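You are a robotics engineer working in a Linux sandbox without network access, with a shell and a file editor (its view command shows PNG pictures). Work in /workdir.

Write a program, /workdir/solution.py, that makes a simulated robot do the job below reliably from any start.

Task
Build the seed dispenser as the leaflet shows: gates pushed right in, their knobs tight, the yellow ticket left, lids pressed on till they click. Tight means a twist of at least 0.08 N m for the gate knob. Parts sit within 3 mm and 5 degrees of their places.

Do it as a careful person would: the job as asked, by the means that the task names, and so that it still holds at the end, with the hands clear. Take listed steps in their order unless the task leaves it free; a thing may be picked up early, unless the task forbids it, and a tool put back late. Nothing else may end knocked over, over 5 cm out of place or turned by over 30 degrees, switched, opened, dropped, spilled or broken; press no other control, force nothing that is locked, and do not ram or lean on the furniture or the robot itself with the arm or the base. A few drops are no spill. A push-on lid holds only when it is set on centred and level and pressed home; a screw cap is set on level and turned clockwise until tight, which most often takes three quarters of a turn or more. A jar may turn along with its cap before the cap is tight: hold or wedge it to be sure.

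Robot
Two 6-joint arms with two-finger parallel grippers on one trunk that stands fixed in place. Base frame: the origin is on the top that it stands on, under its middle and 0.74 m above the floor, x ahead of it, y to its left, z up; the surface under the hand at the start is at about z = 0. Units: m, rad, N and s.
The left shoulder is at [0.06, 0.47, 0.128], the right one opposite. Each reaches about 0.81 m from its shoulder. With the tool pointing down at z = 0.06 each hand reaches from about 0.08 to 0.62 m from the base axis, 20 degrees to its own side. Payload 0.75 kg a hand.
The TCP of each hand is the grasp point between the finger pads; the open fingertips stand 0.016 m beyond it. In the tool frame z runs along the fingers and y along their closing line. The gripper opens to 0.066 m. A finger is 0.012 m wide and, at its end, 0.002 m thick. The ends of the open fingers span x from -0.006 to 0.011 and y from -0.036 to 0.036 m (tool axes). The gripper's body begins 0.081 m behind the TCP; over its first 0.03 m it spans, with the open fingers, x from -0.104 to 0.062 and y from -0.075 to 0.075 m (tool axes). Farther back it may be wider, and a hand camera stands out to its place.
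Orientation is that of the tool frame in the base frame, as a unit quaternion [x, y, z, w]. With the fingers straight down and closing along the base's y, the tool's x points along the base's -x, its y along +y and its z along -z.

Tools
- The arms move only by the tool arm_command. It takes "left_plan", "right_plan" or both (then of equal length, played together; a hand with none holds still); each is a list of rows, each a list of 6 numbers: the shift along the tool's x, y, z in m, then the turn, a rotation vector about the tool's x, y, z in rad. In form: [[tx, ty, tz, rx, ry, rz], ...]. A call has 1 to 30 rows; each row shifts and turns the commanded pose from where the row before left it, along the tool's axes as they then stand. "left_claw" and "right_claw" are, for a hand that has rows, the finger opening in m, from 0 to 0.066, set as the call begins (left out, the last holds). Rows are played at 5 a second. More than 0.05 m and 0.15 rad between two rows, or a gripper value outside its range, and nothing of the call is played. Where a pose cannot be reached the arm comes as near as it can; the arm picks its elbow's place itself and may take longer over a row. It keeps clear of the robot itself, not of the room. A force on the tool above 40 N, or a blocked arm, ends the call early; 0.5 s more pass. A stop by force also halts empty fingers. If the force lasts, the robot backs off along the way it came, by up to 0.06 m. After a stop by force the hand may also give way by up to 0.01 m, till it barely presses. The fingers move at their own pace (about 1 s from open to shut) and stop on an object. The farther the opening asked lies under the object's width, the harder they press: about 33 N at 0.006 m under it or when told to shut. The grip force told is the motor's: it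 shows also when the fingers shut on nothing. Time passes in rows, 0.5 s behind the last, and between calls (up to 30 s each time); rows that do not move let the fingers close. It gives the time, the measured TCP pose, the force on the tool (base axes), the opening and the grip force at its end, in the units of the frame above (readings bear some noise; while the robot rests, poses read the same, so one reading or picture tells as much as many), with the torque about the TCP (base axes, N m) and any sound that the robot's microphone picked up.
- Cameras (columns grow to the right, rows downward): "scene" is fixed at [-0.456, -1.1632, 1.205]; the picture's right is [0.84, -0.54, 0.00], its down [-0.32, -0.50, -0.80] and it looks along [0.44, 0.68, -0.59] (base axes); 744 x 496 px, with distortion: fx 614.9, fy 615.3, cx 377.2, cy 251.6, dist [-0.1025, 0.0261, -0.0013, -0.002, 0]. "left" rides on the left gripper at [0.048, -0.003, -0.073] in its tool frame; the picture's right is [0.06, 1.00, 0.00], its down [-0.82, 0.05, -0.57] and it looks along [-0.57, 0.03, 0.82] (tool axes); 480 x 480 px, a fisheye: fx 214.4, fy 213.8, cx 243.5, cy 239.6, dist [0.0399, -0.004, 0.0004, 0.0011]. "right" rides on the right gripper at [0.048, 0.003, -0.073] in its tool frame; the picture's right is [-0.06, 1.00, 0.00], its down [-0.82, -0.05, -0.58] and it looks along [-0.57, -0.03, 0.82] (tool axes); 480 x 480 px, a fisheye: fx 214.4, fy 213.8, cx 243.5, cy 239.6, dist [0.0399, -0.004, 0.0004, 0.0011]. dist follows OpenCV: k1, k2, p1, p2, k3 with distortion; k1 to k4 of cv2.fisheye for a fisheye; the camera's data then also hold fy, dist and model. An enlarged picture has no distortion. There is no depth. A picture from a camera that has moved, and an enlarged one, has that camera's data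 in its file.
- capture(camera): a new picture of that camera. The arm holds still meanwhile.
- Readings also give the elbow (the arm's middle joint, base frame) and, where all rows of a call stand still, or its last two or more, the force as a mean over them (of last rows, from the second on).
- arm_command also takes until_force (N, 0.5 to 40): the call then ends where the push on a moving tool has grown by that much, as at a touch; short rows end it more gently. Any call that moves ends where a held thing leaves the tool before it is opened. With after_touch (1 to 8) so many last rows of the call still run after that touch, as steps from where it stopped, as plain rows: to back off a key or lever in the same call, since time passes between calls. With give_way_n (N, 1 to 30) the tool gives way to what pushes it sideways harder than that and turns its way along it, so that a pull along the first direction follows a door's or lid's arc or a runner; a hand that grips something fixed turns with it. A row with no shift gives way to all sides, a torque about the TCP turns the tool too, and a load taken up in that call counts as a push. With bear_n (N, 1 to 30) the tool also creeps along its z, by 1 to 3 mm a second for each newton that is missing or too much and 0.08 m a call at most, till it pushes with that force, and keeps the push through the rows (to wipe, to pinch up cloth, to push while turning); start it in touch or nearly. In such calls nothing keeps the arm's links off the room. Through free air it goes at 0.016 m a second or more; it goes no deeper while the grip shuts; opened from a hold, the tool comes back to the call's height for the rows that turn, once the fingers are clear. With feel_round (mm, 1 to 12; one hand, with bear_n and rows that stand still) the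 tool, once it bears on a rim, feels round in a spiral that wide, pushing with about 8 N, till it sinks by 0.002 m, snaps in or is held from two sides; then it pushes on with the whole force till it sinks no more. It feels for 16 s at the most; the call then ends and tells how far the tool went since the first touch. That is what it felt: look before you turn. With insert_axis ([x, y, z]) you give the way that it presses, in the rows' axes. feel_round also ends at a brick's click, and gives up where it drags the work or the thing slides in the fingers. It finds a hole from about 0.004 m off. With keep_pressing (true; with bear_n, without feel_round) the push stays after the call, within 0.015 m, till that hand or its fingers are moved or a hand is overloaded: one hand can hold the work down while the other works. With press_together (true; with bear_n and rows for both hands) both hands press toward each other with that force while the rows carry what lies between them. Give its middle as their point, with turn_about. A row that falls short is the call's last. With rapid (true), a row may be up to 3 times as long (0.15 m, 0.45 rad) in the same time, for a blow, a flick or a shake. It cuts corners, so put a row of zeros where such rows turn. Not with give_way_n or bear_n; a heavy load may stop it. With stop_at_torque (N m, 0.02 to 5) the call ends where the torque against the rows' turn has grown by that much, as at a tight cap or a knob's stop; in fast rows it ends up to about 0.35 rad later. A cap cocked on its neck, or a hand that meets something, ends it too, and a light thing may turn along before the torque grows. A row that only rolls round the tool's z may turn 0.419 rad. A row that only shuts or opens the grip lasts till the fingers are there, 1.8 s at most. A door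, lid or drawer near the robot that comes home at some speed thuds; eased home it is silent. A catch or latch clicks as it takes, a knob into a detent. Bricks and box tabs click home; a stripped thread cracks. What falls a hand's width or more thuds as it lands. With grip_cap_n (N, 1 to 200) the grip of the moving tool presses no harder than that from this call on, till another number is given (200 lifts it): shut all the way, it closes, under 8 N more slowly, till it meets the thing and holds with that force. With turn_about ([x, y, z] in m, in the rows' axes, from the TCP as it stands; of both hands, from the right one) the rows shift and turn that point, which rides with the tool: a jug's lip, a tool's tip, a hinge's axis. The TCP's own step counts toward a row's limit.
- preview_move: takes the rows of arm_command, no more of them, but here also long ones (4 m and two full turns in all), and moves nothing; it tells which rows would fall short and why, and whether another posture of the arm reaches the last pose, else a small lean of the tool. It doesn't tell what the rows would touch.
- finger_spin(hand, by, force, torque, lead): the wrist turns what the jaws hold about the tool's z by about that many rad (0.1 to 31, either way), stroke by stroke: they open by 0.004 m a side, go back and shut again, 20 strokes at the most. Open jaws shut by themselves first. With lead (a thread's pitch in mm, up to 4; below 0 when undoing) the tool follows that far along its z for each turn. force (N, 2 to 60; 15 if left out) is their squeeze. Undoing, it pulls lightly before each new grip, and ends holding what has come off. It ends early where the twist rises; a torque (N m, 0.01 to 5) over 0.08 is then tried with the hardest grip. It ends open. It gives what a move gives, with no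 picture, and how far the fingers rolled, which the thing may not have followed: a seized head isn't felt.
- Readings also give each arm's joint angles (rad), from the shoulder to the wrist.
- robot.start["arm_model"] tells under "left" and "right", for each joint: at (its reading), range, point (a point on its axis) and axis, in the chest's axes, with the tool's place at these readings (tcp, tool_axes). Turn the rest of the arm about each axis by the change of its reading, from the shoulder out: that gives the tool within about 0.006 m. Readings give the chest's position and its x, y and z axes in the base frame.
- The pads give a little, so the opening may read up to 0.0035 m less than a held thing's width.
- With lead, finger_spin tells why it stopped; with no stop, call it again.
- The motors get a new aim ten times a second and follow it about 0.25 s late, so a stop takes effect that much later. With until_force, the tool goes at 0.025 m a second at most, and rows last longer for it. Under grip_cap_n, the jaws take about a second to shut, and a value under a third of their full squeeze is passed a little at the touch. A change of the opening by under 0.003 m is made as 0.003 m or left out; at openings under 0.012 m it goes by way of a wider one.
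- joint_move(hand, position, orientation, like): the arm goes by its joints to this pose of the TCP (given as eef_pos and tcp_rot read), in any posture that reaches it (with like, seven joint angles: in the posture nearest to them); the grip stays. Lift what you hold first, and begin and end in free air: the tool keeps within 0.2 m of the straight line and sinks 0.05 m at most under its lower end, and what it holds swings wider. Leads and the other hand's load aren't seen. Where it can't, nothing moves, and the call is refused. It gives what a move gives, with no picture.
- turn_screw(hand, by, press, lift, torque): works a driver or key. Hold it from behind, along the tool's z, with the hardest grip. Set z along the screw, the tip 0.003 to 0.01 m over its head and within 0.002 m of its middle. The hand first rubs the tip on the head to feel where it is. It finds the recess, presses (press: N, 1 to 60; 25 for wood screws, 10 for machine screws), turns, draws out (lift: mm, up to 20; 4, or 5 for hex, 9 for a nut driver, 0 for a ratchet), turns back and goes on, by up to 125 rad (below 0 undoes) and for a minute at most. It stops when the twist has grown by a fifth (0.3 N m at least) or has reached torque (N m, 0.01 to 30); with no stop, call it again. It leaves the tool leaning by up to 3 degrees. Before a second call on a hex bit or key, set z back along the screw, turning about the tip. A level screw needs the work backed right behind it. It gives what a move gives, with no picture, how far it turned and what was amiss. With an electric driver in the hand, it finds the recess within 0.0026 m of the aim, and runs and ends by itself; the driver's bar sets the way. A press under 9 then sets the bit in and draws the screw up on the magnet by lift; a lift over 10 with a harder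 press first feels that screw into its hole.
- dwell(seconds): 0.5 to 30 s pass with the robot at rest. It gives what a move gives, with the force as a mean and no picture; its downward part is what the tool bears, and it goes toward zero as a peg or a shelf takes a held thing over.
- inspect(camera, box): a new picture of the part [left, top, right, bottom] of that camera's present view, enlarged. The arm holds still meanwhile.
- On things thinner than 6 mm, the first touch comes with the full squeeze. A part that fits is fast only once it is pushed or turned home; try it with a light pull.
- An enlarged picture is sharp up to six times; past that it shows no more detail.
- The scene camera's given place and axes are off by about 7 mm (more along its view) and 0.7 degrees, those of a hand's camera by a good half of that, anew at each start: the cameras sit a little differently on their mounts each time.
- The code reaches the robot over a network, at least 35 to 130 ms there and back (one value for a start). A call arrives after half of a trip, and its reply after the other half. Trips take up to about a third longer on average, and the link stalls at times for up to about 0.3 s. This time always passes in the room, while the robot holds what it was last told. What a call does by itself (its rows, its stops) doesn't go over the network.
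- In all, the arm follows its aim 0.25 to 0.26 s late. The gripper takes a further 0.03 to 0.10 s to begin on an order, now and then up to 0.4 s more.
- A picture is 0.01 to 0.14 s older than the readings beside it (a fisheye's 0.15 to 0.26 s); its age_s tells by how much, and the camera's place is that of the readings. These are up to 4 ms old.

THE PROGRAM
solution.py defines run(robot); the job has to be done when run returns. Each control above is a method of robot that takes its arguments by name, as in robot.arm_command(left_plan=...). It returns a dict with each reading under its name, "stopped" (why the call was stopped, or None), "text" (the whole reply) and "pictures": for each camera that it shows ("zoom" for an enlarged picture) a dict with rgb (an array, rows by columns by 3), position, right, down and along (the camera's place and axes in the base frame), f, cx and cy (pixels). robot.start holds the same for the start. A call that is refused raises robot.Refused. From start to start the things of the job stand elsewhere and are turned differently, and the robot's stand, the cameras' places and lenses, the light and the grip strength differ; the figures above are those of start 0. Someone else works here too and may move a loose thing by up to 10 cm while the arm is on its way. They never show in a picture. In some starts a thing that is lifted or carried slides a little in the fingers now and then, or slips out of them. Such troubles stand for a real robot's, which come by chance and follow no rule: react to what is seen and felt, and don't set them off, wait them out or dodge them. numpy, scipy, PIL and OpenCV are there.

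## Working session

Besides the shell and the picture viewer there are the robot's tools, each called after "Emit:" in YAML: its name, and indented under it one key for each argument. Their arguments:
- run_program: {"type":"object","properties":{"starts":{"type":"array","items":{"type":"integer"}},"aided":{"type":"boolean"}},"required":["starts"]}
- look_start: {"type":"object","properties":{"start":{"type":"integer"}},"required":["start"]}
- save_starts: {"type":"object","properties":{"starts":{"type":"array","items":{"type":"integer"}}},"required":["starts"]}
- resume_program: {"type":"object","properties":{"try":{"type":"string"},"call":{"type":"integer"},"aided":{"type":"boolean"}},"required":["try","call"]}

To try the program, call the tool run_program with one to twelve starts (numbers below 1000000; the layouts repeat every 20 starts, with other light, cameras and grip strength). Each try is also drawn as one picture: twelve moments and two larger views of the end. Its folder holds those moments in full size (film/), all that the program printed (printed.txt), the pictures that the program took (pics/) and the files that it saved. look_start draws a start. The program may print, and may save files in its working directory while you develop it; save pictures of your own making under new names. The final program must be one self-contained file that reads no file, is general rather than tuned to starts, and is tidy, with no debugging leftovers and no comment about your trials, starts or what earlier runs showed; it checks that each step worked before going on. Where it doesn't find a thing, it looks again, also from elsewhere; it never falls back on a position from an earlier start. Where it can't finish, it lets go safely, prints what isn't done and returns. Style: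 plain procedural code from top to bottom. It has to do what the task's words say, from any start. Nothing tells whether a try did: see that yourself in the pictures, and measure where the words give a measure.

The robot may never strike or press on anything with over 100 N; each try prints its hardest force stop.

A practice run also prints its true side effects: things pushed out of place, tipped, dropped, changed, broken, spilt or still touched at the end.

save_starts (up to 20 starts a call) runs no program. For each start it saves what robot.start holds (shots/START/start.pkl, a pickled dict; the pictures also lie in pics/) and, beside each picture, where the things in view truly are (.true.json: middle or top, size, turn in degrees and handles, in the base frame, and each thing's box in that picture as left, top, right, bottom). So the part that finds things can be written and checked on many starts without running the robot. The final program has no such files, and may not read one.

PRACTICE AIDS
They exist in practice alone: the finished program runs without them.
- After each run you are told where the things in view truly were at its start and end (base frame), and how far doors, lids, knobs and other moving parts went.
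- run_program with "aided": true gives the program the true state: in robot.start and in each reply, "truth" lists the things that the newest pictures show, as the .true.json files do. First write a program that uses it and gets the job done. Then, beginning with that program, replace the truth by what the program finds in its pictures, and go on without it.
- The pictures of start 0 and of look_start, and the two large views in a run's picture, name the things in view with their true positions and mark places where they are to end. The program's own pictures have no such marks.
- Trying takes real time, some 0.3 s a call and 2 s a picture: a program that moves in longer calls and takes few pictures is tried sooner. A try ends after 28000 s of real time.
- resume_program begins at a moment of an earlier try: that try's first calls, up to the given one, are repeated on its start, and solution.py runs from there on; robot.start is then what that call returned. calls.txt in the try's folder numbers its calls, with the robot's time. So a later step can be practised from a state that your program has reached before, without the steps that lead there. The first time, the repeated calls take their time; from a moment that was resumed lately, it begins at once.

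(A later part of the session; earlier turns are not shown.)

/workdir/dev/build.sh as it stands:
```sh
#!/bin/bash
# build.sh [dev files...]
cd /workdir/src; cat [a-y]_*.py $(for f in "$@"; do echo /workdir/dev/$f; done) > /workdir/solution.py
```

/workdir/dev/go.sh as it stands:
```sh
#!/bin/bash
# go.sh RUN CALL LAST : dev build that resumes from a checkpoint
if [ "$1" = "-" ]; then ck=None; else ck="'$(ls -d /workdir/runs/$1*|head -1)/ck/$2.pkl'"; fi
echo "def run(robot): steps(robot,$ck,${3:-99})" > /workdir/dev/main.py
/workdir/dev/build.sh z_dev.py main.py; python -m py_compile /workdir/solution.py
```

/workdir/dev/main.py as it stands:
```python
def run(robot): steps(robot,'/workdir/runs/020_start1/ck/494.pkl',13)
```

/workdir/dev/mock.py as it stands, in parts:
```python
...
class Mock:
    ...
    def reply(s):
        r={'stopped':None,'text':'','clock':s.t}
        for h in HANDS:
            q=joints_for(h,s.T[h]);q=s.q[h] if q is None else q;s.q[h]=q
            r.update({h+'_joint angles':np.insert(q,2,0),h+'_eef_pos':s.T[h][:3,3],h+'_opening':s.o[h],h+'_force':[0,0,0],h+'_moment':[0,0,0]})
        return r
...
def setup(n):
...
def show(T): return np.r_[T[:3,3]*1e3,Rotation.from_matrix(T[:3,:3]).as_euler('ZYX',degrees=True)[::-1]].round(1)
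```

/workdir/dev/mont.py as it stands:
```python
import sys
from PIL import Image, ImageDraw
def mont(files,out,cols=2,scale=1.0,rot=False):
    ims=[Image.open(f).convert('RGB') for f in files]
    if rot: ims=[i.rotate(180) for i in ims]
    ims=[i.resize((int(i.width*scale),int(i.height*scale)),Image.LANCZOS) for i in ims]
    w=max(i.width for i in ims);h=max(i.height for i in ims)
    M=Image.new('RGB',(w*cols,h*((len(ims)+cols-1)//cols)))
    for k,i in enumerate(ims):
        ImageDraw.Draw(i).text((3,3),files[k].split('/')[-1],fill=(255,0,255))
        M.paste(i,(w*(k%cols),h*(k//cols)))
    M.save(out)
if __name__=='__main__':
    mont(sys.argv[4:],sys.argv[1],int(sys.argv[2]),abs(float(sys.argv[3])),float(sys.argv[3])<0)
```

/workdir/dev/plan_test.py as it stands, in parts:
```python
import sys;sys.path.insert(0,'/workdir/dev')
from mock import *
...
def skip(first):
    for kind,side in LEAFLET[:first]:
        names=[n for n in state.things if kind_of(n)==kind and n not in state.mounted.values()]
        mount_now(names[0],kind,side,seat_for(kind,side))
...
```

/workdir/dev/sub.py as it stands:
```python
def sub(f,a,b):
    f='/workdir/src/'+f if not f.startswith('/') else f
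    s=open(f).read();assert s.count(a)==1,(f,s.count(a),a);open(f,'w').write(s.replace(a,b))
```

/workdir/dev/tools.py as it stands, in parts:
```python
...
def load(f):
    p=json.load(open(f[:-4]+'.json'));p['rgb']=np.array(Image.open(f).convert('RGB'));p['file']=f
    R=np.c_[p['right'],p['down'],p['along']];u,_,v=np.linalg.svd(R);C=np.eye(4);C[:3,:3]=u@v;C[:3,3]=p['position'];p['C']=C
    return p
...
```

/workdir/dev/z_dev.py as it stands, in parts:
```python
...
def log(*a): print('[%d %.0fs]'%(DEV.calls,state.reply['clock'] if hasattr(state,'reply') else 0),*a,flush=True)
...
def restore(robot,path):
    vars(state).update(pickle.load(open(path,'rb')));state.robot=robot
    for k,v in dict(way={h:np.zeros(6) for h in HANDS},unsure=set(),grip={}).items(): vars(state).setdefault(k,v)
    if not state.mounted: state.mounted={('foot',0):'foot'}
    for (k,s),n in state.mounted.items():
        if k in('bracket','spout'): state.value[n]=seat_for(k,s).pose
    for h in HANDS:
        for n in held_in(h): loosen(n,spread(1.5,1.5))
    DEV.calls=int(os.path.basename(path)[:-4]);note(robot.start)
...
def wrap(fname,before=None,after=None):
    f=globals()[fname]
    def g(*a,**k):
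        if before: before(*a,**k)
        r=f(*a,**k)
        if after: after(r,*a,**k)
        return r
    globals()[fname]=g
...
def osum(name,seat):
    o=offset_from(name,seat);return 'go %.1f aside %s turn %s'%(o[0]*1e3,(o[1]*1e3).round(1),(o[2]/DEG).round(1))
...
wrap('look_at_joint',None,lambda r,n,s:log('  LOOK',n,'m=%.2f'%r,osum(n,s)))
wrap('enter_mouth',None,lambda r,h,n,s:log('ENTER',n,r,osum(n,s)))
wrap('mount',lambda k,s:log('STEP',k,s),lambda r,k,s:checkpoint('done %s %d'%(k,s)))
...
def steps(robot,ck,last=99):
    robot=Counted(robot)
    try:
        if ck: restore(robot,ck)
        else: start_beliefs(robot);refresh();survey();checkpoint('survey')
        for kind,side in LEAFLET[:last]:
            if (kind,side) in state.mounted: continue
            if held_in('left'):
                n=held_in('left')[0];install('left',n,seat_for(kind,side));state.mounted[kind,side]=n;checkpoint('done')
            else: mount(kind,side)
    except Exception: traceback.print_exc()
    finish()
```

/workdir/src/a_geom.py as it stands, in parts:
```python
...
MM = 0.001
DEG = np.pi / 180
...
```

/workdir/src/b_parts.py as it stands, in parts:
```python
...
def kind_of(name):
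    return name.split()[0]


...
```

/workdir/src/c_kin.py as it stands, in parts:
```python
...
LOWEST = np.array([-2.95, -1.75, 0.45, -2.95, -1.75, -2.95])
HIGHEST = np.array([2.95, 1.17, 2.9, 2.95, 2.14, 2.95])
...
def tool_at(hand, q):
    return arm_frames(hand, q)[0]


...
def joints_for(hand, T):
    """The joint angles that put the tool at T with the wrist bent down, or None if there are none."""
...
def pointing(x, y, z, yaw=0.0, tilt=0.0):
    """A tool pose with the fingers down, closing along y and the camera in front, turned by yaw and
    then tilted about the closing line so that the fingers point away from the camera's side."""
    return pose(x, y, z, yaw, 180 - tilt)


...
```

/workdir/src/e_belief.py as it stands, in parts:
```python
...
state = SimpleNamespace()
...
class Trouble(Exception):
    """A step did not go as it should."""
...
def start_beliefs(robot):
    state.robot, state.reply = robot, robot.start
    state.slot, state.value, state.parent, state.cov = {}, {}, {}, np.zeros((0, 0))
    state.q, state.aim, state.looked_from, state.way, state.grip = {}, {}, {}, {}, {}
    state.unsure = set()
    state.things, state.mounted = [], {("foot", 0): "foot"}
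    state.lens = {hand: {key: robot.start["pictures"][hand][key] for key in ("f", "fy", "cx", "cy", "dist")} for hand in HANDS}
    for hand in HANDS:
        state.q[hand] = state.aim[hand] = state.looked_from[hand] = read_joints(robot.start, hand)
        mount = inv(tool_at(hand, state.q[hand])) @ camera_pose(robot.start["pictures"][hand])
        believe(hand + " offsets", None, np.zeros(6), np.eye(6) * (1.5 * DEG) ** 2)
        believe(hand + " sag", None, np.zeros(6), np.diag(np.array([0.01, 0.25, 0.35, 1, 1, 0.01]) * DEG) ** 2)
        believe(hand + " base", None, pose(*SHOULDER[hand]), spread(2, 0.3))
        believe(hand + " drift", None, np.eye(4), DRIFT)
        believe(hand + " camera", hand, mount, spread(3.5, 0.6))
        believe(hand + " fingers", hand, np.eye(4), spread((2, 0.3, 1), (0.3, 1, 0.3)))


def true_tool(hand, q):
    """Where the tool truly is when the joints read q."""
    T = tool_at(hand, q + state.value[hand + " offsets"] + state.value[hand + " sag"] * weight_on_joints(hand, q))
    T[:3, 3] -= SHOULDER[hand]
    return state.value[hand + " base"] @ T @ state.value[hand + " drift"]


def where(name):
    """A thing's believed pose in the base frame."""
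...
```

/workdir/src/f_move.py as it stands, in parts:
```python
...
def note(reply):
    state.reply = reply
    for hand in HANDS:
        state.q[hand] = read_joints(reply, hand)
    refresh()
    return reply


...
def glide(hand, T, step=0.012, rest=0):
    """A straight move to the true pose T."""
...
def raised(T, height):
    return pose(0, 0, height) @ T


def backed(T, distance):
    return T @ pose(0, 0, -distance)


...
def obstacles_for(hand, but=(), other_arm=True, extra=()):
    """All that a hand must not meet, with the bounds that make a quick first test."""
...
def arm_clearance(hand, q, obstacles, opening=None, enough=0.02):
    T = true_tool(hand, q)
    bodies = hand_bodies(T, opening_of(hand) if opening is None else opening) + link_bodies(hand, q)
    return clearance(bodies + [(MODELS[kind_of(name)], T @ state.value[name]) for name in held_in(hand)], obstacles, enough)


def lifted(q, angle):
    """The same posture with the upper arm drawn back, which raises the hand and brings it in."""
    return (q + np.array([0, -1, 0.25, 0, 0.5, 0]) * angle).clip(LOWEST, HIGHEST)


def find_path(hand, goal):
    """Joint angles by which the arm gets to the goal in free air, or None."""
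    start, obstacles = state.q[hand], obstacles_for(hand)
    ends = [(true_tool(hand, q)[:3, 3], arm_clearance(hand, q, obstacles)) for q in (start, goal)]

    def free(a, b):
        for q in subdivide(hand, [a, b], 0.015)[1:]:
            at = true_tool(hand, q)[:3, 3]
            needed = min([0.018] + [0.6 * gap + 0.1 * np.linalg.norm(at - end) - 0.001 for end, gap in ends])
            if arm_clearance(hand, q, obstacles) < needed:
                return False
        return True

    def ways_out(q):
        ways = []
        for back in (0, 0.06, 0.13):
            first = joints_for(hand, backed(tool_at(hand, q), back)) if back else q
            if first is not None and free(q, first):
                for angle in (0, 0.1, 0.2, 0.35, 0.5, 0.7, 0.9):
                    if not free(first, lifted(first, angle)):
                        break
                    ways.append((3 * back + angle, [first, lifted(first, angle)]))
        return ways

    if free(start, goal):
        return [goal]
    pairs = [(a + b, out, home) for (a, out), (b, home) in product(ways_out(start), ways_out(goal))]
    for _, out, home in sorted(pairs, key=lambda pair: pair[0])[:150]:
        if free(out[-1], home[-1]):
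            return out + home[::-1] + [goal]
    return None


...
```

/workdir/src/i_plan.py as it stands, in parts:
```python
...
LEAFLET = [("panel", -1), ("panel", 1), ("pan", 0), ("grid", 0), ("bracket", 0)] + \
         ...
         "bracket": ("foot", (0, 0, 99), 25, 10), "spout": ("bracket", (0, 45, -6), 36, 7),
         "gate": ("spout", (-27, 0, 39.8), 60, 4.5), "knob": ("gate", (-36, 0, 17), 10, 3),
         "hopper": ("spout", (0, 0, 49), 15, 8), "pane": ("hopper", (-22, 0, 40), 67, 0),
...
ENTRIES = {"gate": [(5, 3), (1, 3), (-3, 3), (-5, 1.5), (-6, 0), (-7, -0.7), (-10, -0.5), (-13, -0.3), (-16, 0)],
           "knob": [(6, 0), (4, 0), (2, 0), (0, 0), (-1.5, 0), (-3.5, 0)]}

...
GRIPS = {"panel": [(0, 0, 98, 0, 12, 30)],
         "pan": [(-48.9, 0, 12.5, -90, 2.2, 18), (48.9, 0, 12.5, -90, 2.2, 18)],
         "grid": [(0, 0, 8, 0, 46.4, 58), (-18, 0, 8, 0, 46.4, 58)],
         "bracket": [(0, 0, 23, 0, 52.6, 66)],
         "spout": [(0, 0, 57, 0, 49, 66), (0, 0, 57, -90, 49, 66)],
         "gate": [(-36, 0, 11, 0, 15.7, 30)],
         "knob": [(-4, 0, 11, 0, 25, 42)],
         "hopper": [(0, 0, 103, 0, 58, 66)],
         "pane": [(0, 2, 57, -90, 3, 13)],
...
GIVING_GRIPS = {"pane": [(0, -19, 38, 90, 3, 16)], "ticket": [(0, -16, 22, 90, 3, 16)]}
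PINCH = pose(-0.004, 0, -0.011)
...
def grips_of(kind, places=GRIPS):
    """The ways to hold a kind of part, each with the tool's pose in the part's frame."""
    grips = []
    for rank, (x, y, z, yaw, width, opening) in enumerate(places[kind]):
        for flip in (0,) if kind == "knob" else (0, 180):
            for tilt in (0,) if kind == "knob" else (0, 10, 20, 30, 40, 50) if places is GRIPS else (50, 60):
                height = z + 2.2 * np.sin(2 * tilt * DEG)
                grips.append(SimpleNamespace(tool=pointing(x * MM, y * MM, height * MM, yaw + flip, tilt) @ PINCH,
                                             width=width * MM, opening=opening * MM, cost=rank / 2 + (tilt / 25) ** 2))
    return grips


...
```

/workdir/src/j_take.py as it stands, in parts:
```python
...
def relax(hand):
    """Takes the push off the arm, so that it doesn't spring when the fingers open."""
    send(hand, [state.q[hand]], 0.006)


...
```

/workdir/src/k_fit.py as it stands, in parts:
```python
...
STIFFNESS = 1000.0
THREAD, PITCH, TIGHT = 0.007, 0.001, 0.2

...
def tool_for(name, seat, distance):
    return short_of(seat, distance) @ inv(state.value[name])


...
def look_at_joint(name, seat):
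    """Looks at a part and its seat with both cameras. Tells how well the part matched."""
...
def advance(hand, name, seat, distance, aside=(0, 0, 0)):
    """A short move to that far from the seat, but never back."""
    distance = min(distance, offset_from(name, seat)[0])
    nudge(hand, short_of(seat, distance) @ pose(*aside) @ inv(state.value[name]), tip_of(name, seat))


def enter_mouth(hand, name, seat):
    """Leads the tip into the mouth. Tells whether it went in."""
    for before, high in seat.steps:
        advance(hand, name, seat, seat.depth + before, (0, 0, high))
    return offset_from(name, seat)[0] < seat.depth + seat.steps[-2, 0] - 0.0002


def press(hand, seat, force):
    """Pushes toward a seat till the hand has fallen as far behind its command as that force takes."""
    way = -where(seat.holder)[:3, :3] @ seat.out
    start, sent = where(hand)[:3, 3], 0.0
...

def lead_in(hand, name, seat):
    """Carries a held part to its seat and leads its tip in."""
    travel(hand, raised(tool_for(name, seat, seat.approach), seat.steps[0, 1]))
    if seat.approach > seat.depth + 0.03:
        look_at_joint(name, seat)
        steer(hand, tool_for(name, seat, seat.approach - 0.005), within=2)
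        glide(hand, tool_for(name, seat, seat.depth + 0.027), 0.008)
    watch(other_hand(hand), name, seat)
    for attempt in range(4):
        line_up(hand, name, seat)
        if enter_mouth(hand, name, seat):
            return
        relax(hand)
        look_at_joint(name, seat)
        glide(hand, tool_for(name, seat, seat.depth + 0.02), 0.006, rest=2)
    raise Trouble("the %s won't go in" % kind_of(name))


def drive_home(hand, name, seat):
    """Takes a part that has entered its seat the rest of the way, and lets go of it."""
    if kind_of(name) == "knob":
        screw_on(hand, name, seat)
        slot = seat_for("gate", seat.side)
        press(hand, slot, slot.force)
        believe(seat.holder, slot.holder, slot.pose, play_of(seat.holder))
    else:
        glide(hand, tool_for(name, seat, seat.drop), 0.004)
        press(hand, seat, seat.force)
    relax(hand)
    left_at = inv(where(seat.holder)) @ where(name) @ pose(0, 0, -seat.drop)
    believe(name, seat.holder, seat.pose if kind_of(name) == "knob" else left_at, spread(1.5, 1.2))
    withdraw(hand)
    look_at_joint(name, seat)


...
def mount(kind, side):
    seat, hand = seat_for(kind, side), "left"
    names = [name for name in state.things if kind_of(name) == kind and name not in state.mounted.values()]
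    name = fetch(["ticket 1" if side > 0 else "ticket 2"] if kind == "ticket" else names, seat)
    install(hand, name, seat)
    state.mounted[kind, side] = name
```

```bash
cd /workdir; cat > /tmp/e.py <<'E'
import sys,re;sys.path.insert(0,'/workdir/dev')
from sub import sub
sub('i_plan.py','''        for flip in (0,) if kind == "knob" else (0, 180):
            for tilt in (0,) if kind == "knob" else (0, 10, 20, 30, 40, 50) if places is GRIPS else (50, 60):
                height = z + 2.2 * np.sin(2 * tilt * DEG)
                grips.append(SimpleNamespace(tool=pointing(x * MM, y * MM, height * MM, yaw + flip, tilt) @ PINCH,
                                             width=width * MM, opening=opening * MM, cost=rank / 2 + (tilt / 25) ** 2))
''','''        tilts = (60, 50) if places is GIVING_GRIPS else (0,) if kind == "knob" else (0, 10, 20, 30, 40, 50)
        for flip, tilt in product((0, 180) if len(tilts) > 2 else (0,), tilts):
            height = z + 2.2 * np.sin(2 * tilt * DEG)
            grips.append(SimpleNamespace(tool=pointing(x * MM, y * MM, height * MM, yaw + flip, tilt) @ PINCH, width=width * MM,
                                         opening=opening * MM, cost=rank / 2 + ((tilt - tilts[0]) / 25) ** 2))
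''')
sub('i_plan.py','''"hopper": [(0, 0, 103, 0, 58, 66)],''','''"hopper": [(0, 0, 103, 0, 58, 66), (36.5, 0, 105, -90, 3, 20), (8, -27.5, 105, 0, 3, 20), (8, 27.5, 105, 0, 3, 20)],''')
sub('k_fit.py','''        if enter_mouth(hand, name, seat):
            return
        relax(hand)
        look_at_joint(name, seat)
''','''        for before, high in seat.steps:
            advance(hand, name, seat, seat.depth + before, (0, 0, high))
        if not has_entered(name, seat):
            relax(hand)
            look_at_joint(name, seat)
        if has_entered(name, seat):
            return
''')
sub('k_fit.py','''def enter_mouth(hand, name, seat):
    """Leads the tip into the mouth. Tells whether it went in."""
    for before, high in seat.steps:
        advance(hand, name, seat, seat.depth + before, (0, 0, high))
    return''','''def has_entered(name, seat):
    return''')
sub('i_plan.py','"knob": ("gate", (-36, 0, 17), 10, 3)','"knob": ("gate", (-36, 0, 17.8), 9.2, 3)')
sub('i_plan.py','(0, 0), (-1.5, 0), (-3.5, 0)]','(0, 0), (-1.2, 0), (-3.5, 0)]')
sub('k_fit.py','THREAD, PITCH, TIGHT = 0.007','THREAD, PITCH, TIGHT = 0.0068')
sub('/workdir/dev/z_dev.py',"wrap('enter_mouth',None,lambda r,h,n,s:log('ENTER',n,r,osum(n,s)))","wrap('has_entered',None,lambda r,n,s:log('ENTER',n,r,osum(n,s)))")
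E
python /tmp/e.py; dev/build.sh; (timeout 560 python dev/plan_test.py 11 19 0 1 2 3 4 5 6 7 8 9 > /tmp/p1.txt 2>&1 & timeout 560 python dev/plan_test.py 11 19 10 11 12 13 14 15 16 17 18 19 > /tmp/p2.txt 2>&1; wait); cat /tmp/p1.txt /tmp/p2.txt
```

```text
0 cpu 13s sim 449 calls 272 pics 93 l:hopper1(-90/30) r:hopper2(0/0) @265,-25,-30 l:hopper2(0/10) r:pane1(90/60) l:pane1(-90/30) r:pane2(90/60) l:pane2(-90/30) r:ticket2(90/60) l:ticket2(-90/30) r:ticket1(90/60) l:ticket1(-90/30) l:lid1(0/20) l:lid2(0/10)
1 cpu 16s sim 532 calls 323 pics 108 r:hopper2(0/10) @315,0,0 l:hopper2(0/40) r:hopper1(0/20) @265,50,0 l:hopper1(0/20) r:pane1(90/60) l:pane1(-90/40) r:pane2(90/60) l:pane2(-90/30) r:ticket2(90/60) l:ticket2(-90/30) r:ticket1(90/60) l:ticket1(-90/30) l:lid1(0/0) @240,25,-30 l:lid1(0/40) r:lid2(-180/0) @240,25,-30 l:lid2(0/20)
2 cpu 16s sim 534 calls 323 pics 108 r:hopper2(0/10) @315,0,0 l:hopper2(0/40) r:hopper1(0/20) @265,50,0 l:hopper1(0/20) r:pane1(90/60) l:pane1(-90/40) r:pane2(90/60) l:pane2(-90/30) r:ticket2(90/60) l:ticket2(-90/30) r:ticket1(90/60) l:ticket1(-90/30) l:lid1(0/0) @240,25,-30 l:lid1(0/40) r:lid2(-180/0) @240,25,-30 l:lid2(0/20)
3 cpu 16s sim 508 calls 309 pics 103 r:hopper2(0/20) @315,0,0 l:hopper2(0/40) r:hopper1(90/40) @290,25,0 l:hopper1(0/20) r:pane1(90/60) l:pane1(-90/40) r:pane2(90/60) l:pane2(-90/30) r:ticket2(90/60) l:ticket2(-90/30) r:ticket1(90/60) l:ticket1(-90/30) r:lid2(0/0) @290,-50,0 l:lid2(0/40) l:lid1(0/20)
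4 cpu 17s sim 533 calls 323 pics 108 r:hopper2(0/10) @290,0,0 l:hopper2(0/40) r:hopper1(0/30) @265,25,0 l:hopper1(0/20) r:pane1(90/60) l:pane1(-90/40) r:pane2(90/60) l:pane2(-90/30) r:ticket2(90/60) l:ticket2(-90/30) r:ticket1(90/60) l:ticket1(-90/30) l:lid1(0/0) @240,25,-30 l:lid1(0/40) r:lid2(-180/0) @240,25,-30 l:lid2(0/20)
5 cpu 18s sim 539 calls 325 pics 108 r:hopper2(0/20) @290,75,30 l:hopper2(0/40) r:hopper1(0/20) @265,50,0 l:hopper1(0/20) r:pane1(90/60) l:pane1(-90/40) r:pane2(90/60) l:pane2(-90/30) r:ticket2(90/60) l:ticket2(-90/30) r:ticket1(90/60) l:ticket1(-90/30) l:lid1(0/10) @265,0,-30 l:lid1(0/40) r:lid2(-180/0) @240,25,-30 l:lid2(0/20)
6 cpu 14s sim 515 calls 309 pics 103 r:hopper2(0/10) @240,50,30 l:hopper2(0/30) r:hopper1(0/20) @240,50,30 l:hopper1(0/10) r:pane1(90/60) l:pane1(-90/30) r:pane2(90/60) l:pane2(-90/30) r:ticket2(90/60) l:ticket2(-90/30) r:ticket1(90/60) l:ticket1(-90/30) l:lid1(0/30) r:lid2(-180/0) @240,25,-30 l:lid2(0/20)
7 cpu 13s sim 480 calls 289 pics 98 r:hopper2(0/20) @290,-25,0 l:hopper2(0/30) r:hopper1(0/30) @240,50,0 l:hopper1(0/10) r:pane1(90/60) l:pane1(-90/30) r:pane2(90/60) l:pane2(-90/30) r:ticket2(90/60) l:ticket2(-90/30) r:ticket1(90/60) l:ticket1(-90/30) l:lid1(0/30) l:lid2(0/20)
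8 cpu 16s sim 532 calls 323 pics 108 r:hopper2(0/10) @290,-25,0 l:hopper2(0/30) r:hopper1(0/20) @290,0,0 l:hopper1(0/20) r:pane1(90/60) l:pane1(-90/40) r:pane2(90/60) l:pane2(-90/30) r:ticket2(90/60) l:ticket2(-90/30) r:ticket1(90/60) l:ticket1(-90/30) l:lid1(0/0) @240,25,-30 l:lid1(0/40) r:lid2(-180/0) @240,25,-30 l:lid2(0/20)
9 cpu 12s sim 473 calls 290 pics 98 r:hopper2(0/10) @290,0,0 l:hopper2(0/20) r:hopper1(0/30) @290,25,0 l:hopper1(0/10) r:pane1(90/60) l:pane1(-90/30) r:pane2(90/60) l:pane2(-90/30) r:ticket2(90/60) l:ticket2(-90/30) r:ticket1(90/60) l:ticket1(-90/30) l:lid2(0/20) l:lid1(0/10)
10 cpu 0s sim 19 calls 11 pics 3 l:hopper1(0/20) FAIL the left arm has no free way ['mount', 'install', 'lead_in', 'travel']
11 cpu 0s sim 20 calls 11 pics 3 l:hopper1(-90/30) FAIL the left arm has no free way ['mount', 'install', 'lead_in', 'travel']
12 cpu 13s sim 477 calls 290 pics 98 r:hopper2(0/10) @290,0,0 l:hopper2(0/20) r:hopper1(0/30) @290,0,0 l:hopper1(0/10) r:pane1(90/60) l:pane1(-90/30) r:pane2(90/60) l:pane2(-90/30) r:ticket2(90/60) l:ticket2(-90/30) r:ticket1(90/60) l:ticket1(-90/30) l:lid2(0/20) l:lid1(0/10)
13 cpu 14s sim 477 calls 289 pics 98 r:hopper2(0/10) @290,-25,0 l:hopper2(0/30) r:hopper1(0/30) @315,25,0 l:hopper1(0/10) r:pane1(90/60) l:pane1(-90/30) r:pane2(90/60) l:pane2(-90/30) r:ticket2(90/60) l:ticket2(-90/30) r:ticket1(90/60) l:ticket1(-90/30) l:lid1(0/30) l:lid2(0/10)
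14 cpu 14s sim 478 calls 290 pics 98 l:hopper1(0/30) r:hopper2(0/10) @290,0,0 l:hopper2(0/10) r:pane1(90/60) l:pane1(-90/30) r:pane2(90/60) l:pane2(-90/30) r:ticket2(90/50) l:ticket2(-90/40) r:ticket1(90/50) l:ticket1(-90/40) l:lid1(0/20) r:lid2(-180/0) @240,0,-30 l:lid2(0/10)
15 cpu 17s sim 541 calls 324 pics 108 r:hopper2(0/10) @290,25,30 l:hopper2(0/40) r:hopper1(0/20) @265,25,0 l:hopper1(0/20) r:pane1(90/60) l:pane1(-90/40) r:pane2(90/60) l:pane2(-90/30) r:ticket2(90/50) l:ticket2(-90/40) r:ticket1(90/50) l:ticket1(-90/40) r:lid1(-180/0) @240,25,-30 l:lid1(0/40) r:lid2(-180/0) @240,25,-30 l:lid2(0/20)
16 cpu 16s sim 534 calls 325 pics 108 r:hopper2(0/10) @315,25,30 l:hopper2(0/40) r:hopper1(0/20) @265,50,0 l:hopper1(0/20) r:pane1(90/60) l:pane1(-90/40) r:pane2(90/60) l:pane2(-90/30) r:ticket2(90/60) l:ticket2(-90/30) r:ticket1(90/50) l:ticket1(-90/40) l:lid1(0/0) @265,0,-30 l:lid1(0/40) r:lid2(-180/0) @240,25,-30 l:lid2(0/20)
17 cpu 13s sim 474 calls 289 pics 98 r:hopper2(0/10) @315,-25,0 l:hopper2(0/30) r:hopper1(0/30) @315,25,0 l:hopper1(0/10) r:pane1(90/60) l:pane1(-90/30) r:pane2(90/60) l:pane2(-90/30) r:ticket2(90/50) l:ticket2(-90/40) r:ticket1(90/50) l:ticket1(-90/40) l:lid1(0/30) l:lid2(0/20)
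18 cpu 13s sim 473 calls 289 pics 98 r:hopper2(0/20) @340,-25,0 l:hopper2(0/30) r:hopper1(0/30) @265,100,30 l:hopper1(0/10) r:pane1(90/60) l:pane1(-90/30) r:pane2(90/60) l:pane2(-90/30) r:ticket2(90/50) l:ticket2(-90/40) r:ticket1(90/50) l:ticket1(-90/40) l:lid1(0/30) l:lid2(0/20)
19 cpu 16s sim 534 calls 322 pics 108 r:hopper2(0/10) @290,0,0 l:hopper2(0/40) r:hopper1(0/30) @265,25,0 l:hopper1(0/20) r:pane1(90/60) l:pane1(-90/40) r:pane2(90/60) l:pane2(-90/30) r:ticket2(90/60) l:ticket2(-90/30) r:ticket1(90/60) l:ticket1(-90/30) l:lid1(0/0) @240,25,-30 l:lid1(0/40) r:lid2(-180/0) @240,25,-30 l:lid2(0/20)
```

```bash
cd /workdir; cat > /tmp/m.py <<'E'
import sys;sys.path.insert(0,'/workdir/dev')
import plan_test as P
from mock import *
fp=S.find_path
def f(h,g):
    r=fp(h,g)
    if r is None:
        ob=obstacles_for(h);print(h,show(where(h)),show(true_tool(h,g)),state.q[h].round(2),g.round(2),arm_clearance(h,state.q[h],ob),arm_clearance(h,g,ob),show(where('foot')))
        for a in(.05,.1,.2,.35,.5): print('  ',a,show(true_tool(h,lifted(state.q[h],a))),arm_clearance(h,lifted(state.q[h],a),ob),arm_clearance(h,lifted(g,a),ob))
    return r
S.find_path=f
for n in (10,11):
  r=setup(n);P.out=[];P.skip(11)
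  try: S.mount('hopper',-1)
  except Trouble as e: print(e)
E
python /tmp/m.py
```

```text
left [ 426.7   10.2  156.1  180.    20.  -177. ] [ 370.4  115.1  293.1 -180.    20.  -177. ] [ 1.    0.79  0.63 -0.3   1.55  1.03] [ 0.98  0.3   0.99 -0.3   1.66  0.97] 0.02 0.01999999999999981 [368. 160.   0.   0.   0.   3.]
   0.05 [ 422.    17.5  180.1 -179.2   20.3 -176.3] 0.02 0.02
   0.1 [ 416.8   25.6  203.6 -178.5   20.6 -175.6] 0.015452609759074143 0.02
   0.2 [ 404.6   44.2  248.8 -176.9   21.1 -174.2] 0.008788624352440808 0.02
   0.35 [ 382.3   77.9  311.6 -174.4   21.8 -172.1] 0.02 0.02
   0.5 [ 355.7  117.7  367.5 -171.8   22.2 -170.1] 0.02 0.02
the left arm has no free way
left [ 467.5   -8.2  158.4 -180.    30.    98. ] [401.4 100.6 295.4 180.   30.   86. ] [ 0.77  0.75  0.74  0.33  1.24 -0.71] [ 0.66  0.32  1.01  0.43  1.51 -0.94] 0.016385272298247936 0.02 [368. 146.   0.   0.   0.  -4.]
   0.05 [461.   -2.7 182.8 179.4  30.6  97.2] 0.02 0.02
   0.1 [453.9   3.6 206.7 178.7  31.2  96.4] 0.02 0.02
   0.2 [437.4  18.3 252.7 177.4  32.3  94.8] 0.017648806505549036 0.02
   0.35 [408.   45.4 316.8 175.1  33.8  92.2] 0.02 0.02
   0.5 [373.3  77.9 373.9 172.6  35.   89.5] 0.02 0.02
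the left arm has no free way
```

```bash
cd /workdir; cat > /tmp/e.py <<'E'
import sys,re;sys.path.insert(0,'/workdir/dev')
from sub import sub
sub('f_move.py','''        for back in (0, 0.06, 0.13):
            first = joints_for(hand, backed(tool_at(hand, q), back)) if back else q
            if first is not None and free(q, first):''','''        for back, up in ((0, 0), (0.06, 0), (0.13, 0), (0, 0.07), (0, 0.14)):
            first = joints_for(hand, raised(backed(tool_at(hand, q), back), up)) if back or up else q
            if first is not None and free(q, first):''')
sub('f_move.py','ways.append((3 * back + angle,','ways.append((3 * (back + up) + angle,')
sub('f_move.py','''            return out + home[::-1] + [goal]
    return None
''','''            return out + home[::-1] + [goal]
    return wander(start, goal, free)
''')
sub('f_move.py','''def find_path(hand, goal):''','''def wander(start, goal, free):
    """A way between two postures, found by growing a random tree from each, or None."""
    dice, trees = np.random.default_rng(0), ([[start]], [[goal]])
    for count in range(500):
        grown, other = trees[count % 2], trees[1 - count % 2]
        target = lifted(dice.normal((start + goal) / 2, 0.5), 0.3).clip(LOWEST + [0, 0, 0.2, 0, 2.2, 0], HIGHEST)
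        way = min(grown, key=lambda w: np.linalg.norm(w[-1] - target))
        q = way[-1] + (target - way[-1]) * min(1, dice.uniform(0.1, 0.5) / np.linalg.norm(target - way[-1]))
        if free(way[-1], q):
            grown.append(way + [q])
            back = min(other, key=lambda w: np.linalg.norm(w[-1] - q))
            if free(q, back[-1]):
                whole = grown[-1] + back[::-1]
                return (whole[::-1] if count % 2 else whole)[1:]
    return None


def find_path(hand, goal):''')
sub('f_move.py','''    state.reply = reply
    for hand''','''    state.reply = reply
    state.clicked = state.clicked or "click" in reply["text"]
    for hand''')
sub('e_belief.py','    state.unsure = set()\n','    state.unsure, state.clicked = set(), False\n')
sub('/workdir/dev/z_dev.py',"unsure=set(),","unsure=set(),clicked=False,")
sub('k_fit.py','''def lead_in(hand''','''def click_on(hand, name, seat):
    """Presses a lid harder and harder till it clicks."""
    state.clicked = False
    glide(hand, tool_for(name, seat, 0), 0.003)
    for step in range(12):
        if state.clicked:
            return
        press(hand, seat, 3)
    raise Trouble("the lid doesn't click")


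def lead_in(hand''')
sub('k_fit.py','''    else:
        glide(hand, tool_for(name, seat, seat.drop), 0.004)''','''    elif kind_of(name) == "lid":
        click_on(hand, name, seat)
    else:
        glide(hand, tool_for(name, seat, seat.drop), 0.004)''')
E
python /tmp/e.py; dev/build.sh; python dev/plan_test.py 11 13 10 11;  dev/go.sh 025 775 14
```

```text
10 cpu 3s sim 112 calls 69 pics 23 l:hopper1(0/20) r:hopper2(0/10) @240,0,0 l:hopper2(0/0)
11 cpu 3s sim 111 calls 69 pics 23 l:hopper1(-90/30) r:hopper2(0/10) @265,0,0 l:hopper2(0/0)
```

Emit:
resume_program:
  try: "025_start1"
  call: 775

```text
start 1: the program ran to its end; ended at 1129 s after 36 calls; force stops 0; side effects: none; picture: runs/026_start1/film.png
truly, at the start (base frame, m): dispenser foot middle [0.421, 0.105, 0.018], turned -88.0 degrees; bin bracket middle [0.247, 0.308, 0.024], turned -114.0 degrees; spill pan middle [0.415, 0.282, 0.009], turned 0.0 degrees; spill grid middle [0.6, 0.226, 0.007], turned -109.0 degrees; side panel middle [0.451, 0.434, 0.062], turned -67.0 degrees; spout housing middle [0.361, -0.05, 0.032], turned -80.0 degrees; slide gate middle [0.273, 0.138, 0.014], turned -105.0 degrees; seed hopper middle [0.489, -0.049, 0.058], turned -91.0 degrees; hopper pane middle [0.449, -0.253, 0.037], turned -86.0 degrees; chia price ticket middle [0.37, -0.258, 0.029], turned -86.0 degrees; side panel middle [0.469, 0.39, 0.062], turned -67.0 degrees; spout housing middle [0.367, -0.147, 0.032], turned -98.0 degrees; slide gate middle [0.268, 0.064, 0.014], turned -90.0 degrees; seed hopper middle [0.469, -0.141, 0.058], turned -96.0 degrees; hopper pane middle [0.489, -0.25, 0.037], turned -86.0 degrees; flax price ticket middle [0.41, -0.256, 0.029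], turned -86.0 degrees
truly, at the end (base frame, m): dispenser foot middle [0.421, 0.105, 0.018], turned -88.0 degrees; bin bracket middle [0.421, 0.104, 0.123], turned -88.0 degrees; spill pan middle [0.421, 0.104, 0.021], turned 92.0 degrees; spill grid middle [0.422, 0.104, 0.023], turned -88.0 degrees; side panel middle [0.424, 0.021, 0.068], turned -88.0 degrees; spout housing middle [0.415, 0.149, 0.125], turned -89.0 degrees; slide gate middle [0.396, 0.059, 0.147], turned -89.0 degrees; seed hopper middle [0.294, 0.155, 0.047], turned -71.0 degrees; hopper pane middle [0.449, -0.253, 0.037], turned -86.0 degrees; chia price ticket middle [0.37, -0.258, 0.029], turned -86.0 degrees; side panel middle [0.418, 0.189, 0.068], turned -88.0 degrees; spout housing middle [0.418, 0.059, 0.125], turned -88.0 degrees; slide gate middle [0.393, 0.149, 0.147], turned -89.0 degrees; seed hopper middle [0.419, 0.06, 0.2], turned -88.0 degrees; hopper pane middle [0.489, -0.25, 0.037], turned -86.0 degrees; flax price ticket middle [0.41, -0.256, 0.029], turned -86.0 degrees
 107.] yaw 0 tilt 30 [495. -49.   0.   0.  -0.  -1.]
[778 1085s]   accept #1 r hopper 2 m=0.57 n=1243 d [ 0.2 -0.8 -0.  -0.1 -0.1 -0.1] sd [1.5 1.5 0.9 0.3 0.3 0.6]
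[780 1086s]   accept #2 r hopper 2 m=0.58 n=1147 d [-0.2  0.3  0.2  0.  -0.1  0.1] sd [0.8 0.8 0.4 0.2 0.2 0.5]
[787 1093s]   opening 2.1 grip 33.3
[789 1095s]   accept #3 r hopper 2 m=0.57 n=1066 d [ 0.  -0.4  0.3 -0.2 -0.  -0. ] sd [4.1 1.9 1.7 1.  2.  1. ]
[789 1095s]   in hand [ 1.3 -0.   0.5  0.1 -0.2 -0.1]
[789 1095s] PUT right hopper 2 [265.  75.   0.   0.   0.  30.]
[791 1102s]   accept #4 r hopper 2 m=0.61 n=1078 d [ 0.1 -0.2 -0.1 -0.1 -0.  -0. ] sd [2.5 0.7 1.1 0.4 1.2 0.4]
[791 1102s]   in hand [ 1.3 -0.1  0.6  0.2 -0.3 -0.1]
[799 1110s]   accept #5 r hopper 2 m=0.64 n=1126 d [ 0.2 -0.7  0.3  0.1 -0.  -0.3] sd [2.5 2.5 0.8 0.3 0.3 2.1]
[800 1115s] GRASP left hopper 2 grip [  0.   0. 104.] yaw 0 tilt 20 [269.  74.   0.   0.  -0.  30.]
[802 1120s]   accept #6 l hopper 2 m=0.60 n=1191 d [ 0.2  0.9  0.3  0.2 -0.3  0.2] sd [1.6 1.7 0.9 0.3 0.3 0.6]
[804 1121s]   accept #7 l hopper 2 m=0.60 n=1127 d [ 0.2  0.1 -0.   0.1 -0.1 -0. ] sd [0.8 0.8 0.4 0.2 0.2 0.5]
[810 1127s]   opening 57.1 grip 33.0
[811 1127s]    > arm_command stopped in row 7 (left hand): the held thing left the tool; the commanded pose is now the measured one
Traceback (most recent call last):
  File "solution.py", line 1884, in steps
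    else: mount(kind,side)
          ~~~~~^^^^^^^^^^^
  File "solution.py", line 1851, in g
    r=f(*a,**k)
  File "solution.py", line 1767, in mount
    name = fetch(["ticket 1" if side > 0 else "ticket 2"] if kind == "ticket" else names, seat)
  File "solution.py", line 1528, in fetch
    take("left", name, grip, turned)
    ~~~~^^^^^^^^^^^^^^^^^^^^^^^^^^^^
  File "solution.py", line 1467, in take
    glide(hand, raised(where(hand), 0.04), 0.008, rest=2)
    ~~~~~^^^^^^^^^^^^^^^^^^^^^^^^^^^^^^^^^^^^^^^^^^^^^^^^
  File "solution.py", line 829, in glide
    send(hand, [q + offset for q in path[1:]], 0.03, rest)
    ~~~~^^^^^^^^^^^^^^^^^^^^^^^^^^^^^^^^^^^^^^^^^^^^^^^^^^
  File "solution.py", line 1821, in send
    q0=state.q[hand];_send(hand,path,*a,**k)
                     ~~~~~^^^^^^^^^^^^^^^^^^
  File "solution.py", line 778, in send
    raise Trouble("the %s arm was stopped: %s" % (hand, state.reply["stopped"]))
<run_path>.Trouble: the left arm was stopped: stopped in row 7 (left hand): the held thing left the tool; the commanded pose is now the measured one
[811 1129s] END real 656 cpu 3
```

```bash
cd /workdir; cut -c1-200 runs/026_start1/printed.txt | head -20; ls runs/026_start1/film runs/026_start1/ov; python - <<'E'
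import pickle,numpy as np
np.set_printoptions(precision=2,suppress=True,linewidth=200)
for m in pickle.load(open('/workdir/runs/026_start1/moves.pkl','rb'))[-8:]: print(m[0],m[1],m[5],m[6])
E
python dev/mont.py /tmp/a.png 2 1 $(ls runs/026_start1/film/* | sort | tail -4)
```

```text
[775 1075s] STEP hopper 1
[776 1081s] GRASP right hopper 2 grip [  8. -28. 107.] yaw 0 tilt 30 [495. -49.   0.   0.  -0.  -1.]
[778 1085s]   accept #1 r hopper 2 m=0.57 n=1243 d [ 0.2 -0.8 -0.  -0.1 -0.1 -0.1] sd [1.5 1.5 0.9 0.3 0.3 0.6]
[780 1086s]   accept #2 r hopper 2 m=0.58 n=1147 d [-0.2  0.3  0.2  0.  -0.1  0.1] sd [0.8 0.8 0.4 0.2 0.2 0.5]
[787 1093s]   opening 2.1 grip 33.3
[789 1095s]   accept #3 r hopper 2 m=0.57 n=1066 d [ 0.  -0.4  0.3 -0.2 -0.  -0. ] sd [4.1 1.9 1.7 1.  2.  1. ]
[789 1095s]   in hand [ 1.3 -0.   0.5  0.1 -0.2 -0.1]
[789 1095s] PUT right hopper 2 [265.  75.   0.   0.   0.  30.]
[791 1102s]   accept #4 r hopper 2 m=0.61 n=1078 d [ 0.1 -0.2 -0.1 -0.1 -0.  -0. ] sd [2.5 0.7 1.1 0.4 1.2 0.4]
[791 1102s]   in hand [ 1.3 -0.1  0.6  0.2 -0.3 -0.1]
[799 1110s]   accept #5 r hopper 2 m=0.64 n=1126 d [ 0.2 -0.7  0.3  0.1 -0.  -0.3] sd [2.5 2.5 0.8 0.3 0.3 2.1]
[800 1115s] GRASP left hopper 2 grip [  0.   0. 104.] yaw 0 tilt 20 [269.  74.   0.   0.  -0.  30.]
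[802 1120s]   accept #6 l hopper 2 m=0.60 n=1191 d [ 0.2  0.9  0.3  0.2 -0.3  0.2] sd [1.6 1.7 0.9 0.3 0.3 0.6]
[804 1121s]   accept #7 l hopper 2 m=0.60 n=1127 d [ 0.2  0.1 -0.   0.1 -0.1 -0. ] sd [0.8 0.8 0.4 0.2 0.2 0.5]
[810 1127s]   opening 57.1 grip 33.0
[811 1127s]    > arm_command stopped in row 7 (left hand): the held thing left the tool; the commanded pose is now the measured one
Traceback (most recent call last):
  File "solution.py", line 1884, in steps
    else: mount(kind,side)
          ~~~~~^^^^^^^^^^^
runs/026_start1/film:
00_643s.png
01_677s.png
02_713s.png
03_754s.png
04_795s.png
05_837s.png
06_882s.png
07_929s.png
08_981s.png
09_1038s.png
10_1093s.png
11_1129s.png

runs/026_start1/ov:
0001_778.jpg
0002_780.jpg
0003_789.jpg
0004_791.jpg
0005_799.jpg
0006_802.jpg
0007_804.jpg
801 left [-1.7, 4.3, -1.8] [0.08, 0.09, 0.01]
803 left [-0.6, -0.7, 1.6] [0.11, 0.06, 0.01]
805 left [2.2, -5.8, 0.8] [0.1, -0.03, 0.02]
806 left [0.5, -3.1, 1.1] [0.14, 0.05, 0.08]
807 left [-1.0, -1.0, 2.0] [0.11, 0.03, 0.07]
808 left [0.7, -1.3, 1.5] [0.12, 0.05, 0.05]
809 left [-1.2, 1.3, 5.4] [-0.03, 0.24, 0.05]
810 left [-0.8, 0.6, 4.4] [-0.01, 0.22, 0.05]
```

View /workdir/runs/026_start1/film.png

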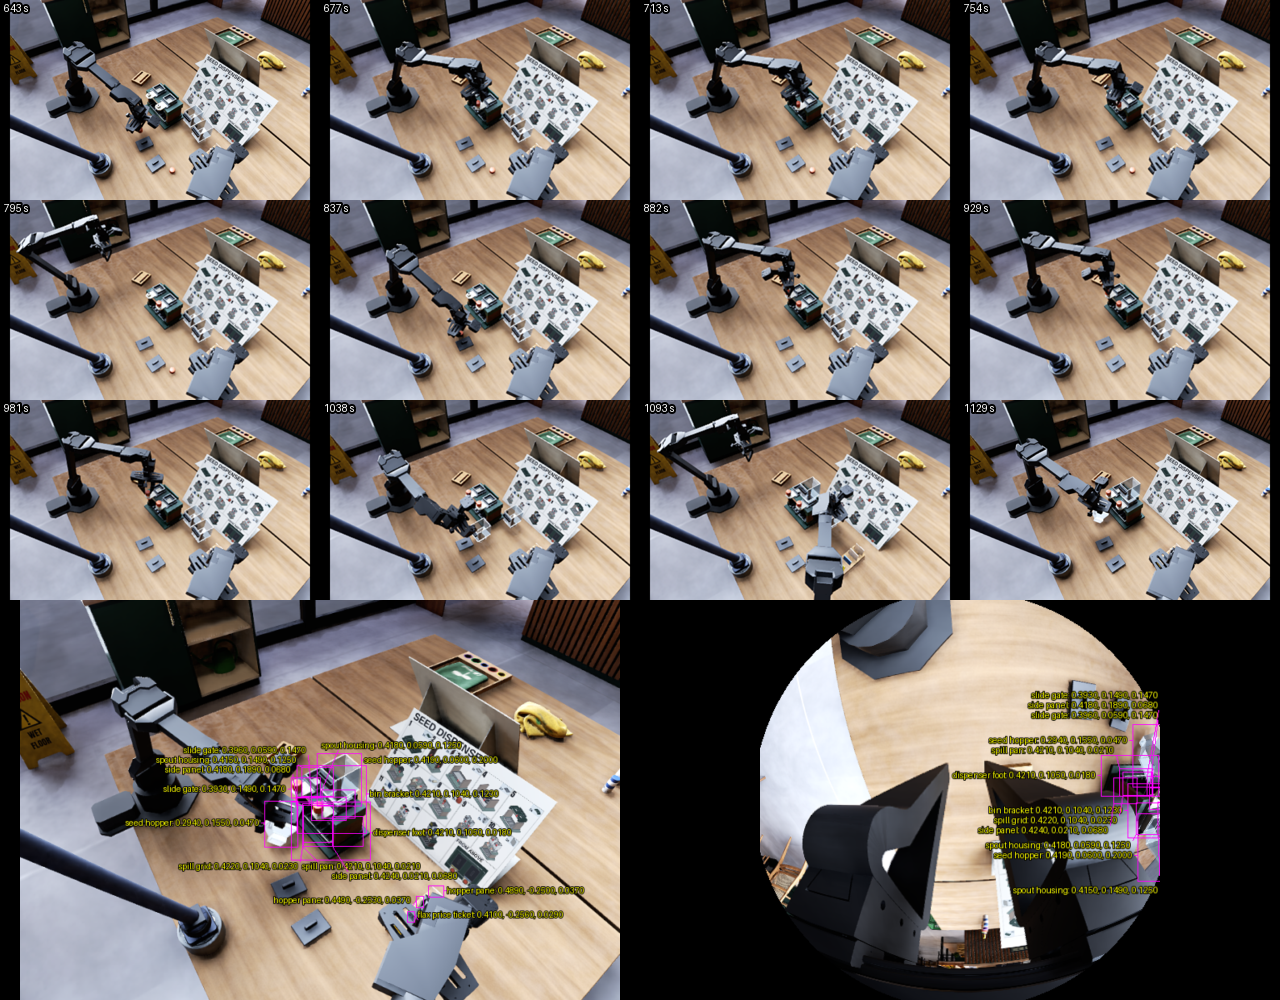

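```bash
cd /workdir; cat > /tmp/e.py <<'E'
import sys,re;sys.path.insert(0,'/workdir/dev')
from sub import sub
sub('/workdir/dev/z_dev.py',"for kind,side in LEAFLET[:last]:","for kind,side in (LEAFLET[:last] if isinstance(last,int) else last):")
E
python /tmp/e.py; dev/go.sh 025 775 '[("pane",-1),("ticket",-1),("lid",-1)]'; cat dev/main.py
```

```text
def run(robot): steps(robot,'/workdir/runs/025_start1/ck/775.pkl',[("pane",-1),("ticket",-1),("lid",-1)])
```

Emit:
resume_program:
  try: "025_start1"
  call: 775

```text
start 1: the program ran to its end; ended at 1147 s after 51 calls; force stops 0; side effects: none; picture: runs/027_start1/film.png
truly, at the start (base frame, m): dispenser foot middle [0.421, 0.105, 0.018], turned -88.0 degrees; bin bracket middle [0.247, 0.308, 0.024], turned -114.0 degrees; spill pan middle [0.415, 0.282, 0.009], turned 0.0 degrees; spill grid middle [0.6, 0.226, 0.007], turned -109.0 degrees; side panel middle [0.451, 0.434, 0.062], turned -67.0 degrees; spout housing middle [0.361, -0.05, 0.032], turned -80.0 degrees; slide gate middle [0.273, 0.138, 0.014], turned -105.0 degrees; seed hopper middle [0.489, -0.049, 0.058], turned -91.0 degrees; hopper pane middle [0.449, -0.253, 0.037], turned -86.0 degrees; chia price ticket middle [0.37, -0.258, 0.029], turned -86.0 degrees; side panel middle [0.469, 0.39, 0.062], turned -67.0 degrees; spout housing middle [0.367, -0.147, 0.032], turned -98.0 degrees; slide gate middle [0.268, 0.064, 0.014], turned -90.0 degrees; seed hopper middle [0.469, -0.141, 0.058], turned -96.0 degrees; hopper pane middle [0.489, -0.25, 0.037], turned -86.0 degrees; flax price ticket middle [0.41, -0.256, 0.029], turned -86.0 degrees
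truly, at the end (base frame, m): dispenser foot middle [0.421, 0.105, 0.018], turned -88.0 degrees; bin bracket middle [0.421, 0.104, 0.123], turned -88.0 degrees; spill pan middle [0.421, 0.104, 0.021], turned 92.0 degrees; spill grid middle [0.422, 0.104, 0.023], turned -88.0 degrees; side panel middle [0.424, 0.021, 0.068], turned -88.0 degrees; spout housing middle [0.415, 0.149, 0.125], turned -89.0 degrees; slide gate middle [0.395, 0.059, 0.147], turned -89.0 degrees; seed hopper middle [0.489, -0.049, 0.058], turned -91.0 degrees; hopper pane middle [0.401, 0.059, 0.217], turned -89.0 degrees; chia price ticket middle [0.37, -0.259, 0.029], turned -86.0 degrees; side panel middle [0.418, 0.189, 0.068], turned -88.0 degrees; spout housing middle [0.418, 0.06, 0.125], turned -89.0 degrees; slide gate middle [0.393, 0.149, 0.147], turned -89.0 degrees; seed hopper middle [0.418, 0.06, 0.2], turned -89.0 degrees; hopper pane middle [0.488, -0.25, 0.037], turned -86.0 degrees; flax price ticket middle [0.41, -0.256, 0.029], turned -86.0 degrees
mv go 69.7 aside [-0.  -0.5  0. ] turn [ 0.4 -0.1 -0.2] F [6.4, -5.1, 4.2] M [0.12, 0.06, -0.04] e [-0.  -1.6  1.3 -0.2 -1.5  0.7] op 1.8
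[816 1136s]     mv go 69.0 aside [0.1 0.3 0. ] turn [ 0.4 -0.1 -0.2] F [5.6, -5.0, 3.9] M [0.11, 0.06, -0.05] e [-0.  -1.7  1.5 -0.1 -1.7  0.8] op 1.8
[817 1137s]     mv go 67.2 aside [-0.1  0.6  0. ] turn [ 0.4 -0.1 -0.1] F [7.4, -6.3, 3.7] M [0.11, 0.03, -0.07] e [-0.  -1.7  1.6 -0.  -1.8  0.7] op 1.8
[818 1138s]     mv go 64.8 aside [ 0.  -0.5  0. ] turn [0.1 0.1 0.1] F [5.5, -5.6, 3.7] M [0.14, 0.04, 0.01] e [ 0.  -1.6  1.3 -0.2 -1.5  0.6] op 1.8
[819 1139s]     mv go 63.3 aside [-0.3  0.3  0. ] turn [-0.  -0.1  0.3] F [6.8, -6.2, 3.2] M [0.12, 0.04, -0.03] e [-0.  -1.3  0.8 -0.1 -1.1  0.6] op 1.8
[819 1139s] ENTER pane 1 True go 63.3 aside [-0.3  0.3  0. ] turn [-0.  -0.1  0.3]
[819 1139s] ENTER pane 1 True go 63.3 aside [-0.3  0.3  0. ] turn [-0.  -0.1  0.3]
[820 1142s]     mv go 23.4 aside [-0.4 -0.1  0. ] turn [-0.1 -0.2 -0.3] F [4.8, -4.3, 1.7] M [0.08, 0.05, -0.05] e [-0.  -1.2  1.2 -0.1 -1.4  0.8] op 1.8
[821 1142s]     mv go 23.1 aside [-2.4  1.6  0. ] turn [ 0.  -0.  -1.3] F [-3.4, 1.8, -2.0] M [-0.04, -0.13, 0.03] e [ 0.2 -0.   0.  -0.4 -0.8  0.9] op 1.8
[826 1147s]   accept #22 l foot m=0.40 n=2192 d [-0.  -0.3  0.6  0.   0.  -0.7] sd [1.1 1.1 0.6 0.2 0.2 0.2]
[826 1147s]   accept #23 l hopper 1 m=0.48 n=1324 d [-0.3 -0.3  0.1 -0.1 -0.  -0.7] sd [0.3 0.3 0.3 0.2 0.2 0.2]
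[826 1147s]   accept #24 r foot m=0.49 n=2301 d [-0.3 -0.2 -0.1 -0.1 -0.  -0.4] sd [0.4 0.4 0.2 0.1 0.1 0.1]
[826 1147s]   accept #25 r hopper 1 m=0.55 n=1151 d [-0.4 -0.1  0.2 -0.  -0.1 -0.7] sd [0.2 0.2 0.2 0.1 0.1 0.1]
[826 1147s]   accept #26 l pane 1 m=0.75 n=123 d [-1.1  0.2 -0.4  0.1  0.   0.8] sd [1.5 1.5 1.5 1.2 1.2 1.2]
[826 1147s]   accept #27 r pane 1 m=0.46 n=130 d [ 0.1  2.3  3.6 -0.1 -0.  -0.1] sd [0.3 0.9 1.2 1.1 0.3 0.3]
[826 1147s]   LOOK pane 1 m=0.75 go 5.2 aside [-3.4  4.   0. ] turn [-0.1  0.  -0.6]
Traceback (most recent call last):
  File "solution.py", line 1884, in steps
    else: mount(kind,side)
          ~~~~~^^^^^^^^^^^
  File "solution.py", line 1851, in g
    r=f(*a,**k)
  File "solution.py", line 1768, in mount
    install(hand, name, seat)
    ~~~~~~~^^^^^^^^^^^^^^^^^^
  File "solution.py", line 1851, in g
    r=f(*a,**k)
  File "solution.py", line 1760, in install
    raise Trouble("the %s is not in its place" % kind_of(name))
<run_path>.Trouble: the pane is not in its place
[826 1147s] END real 99 cpu 6
```

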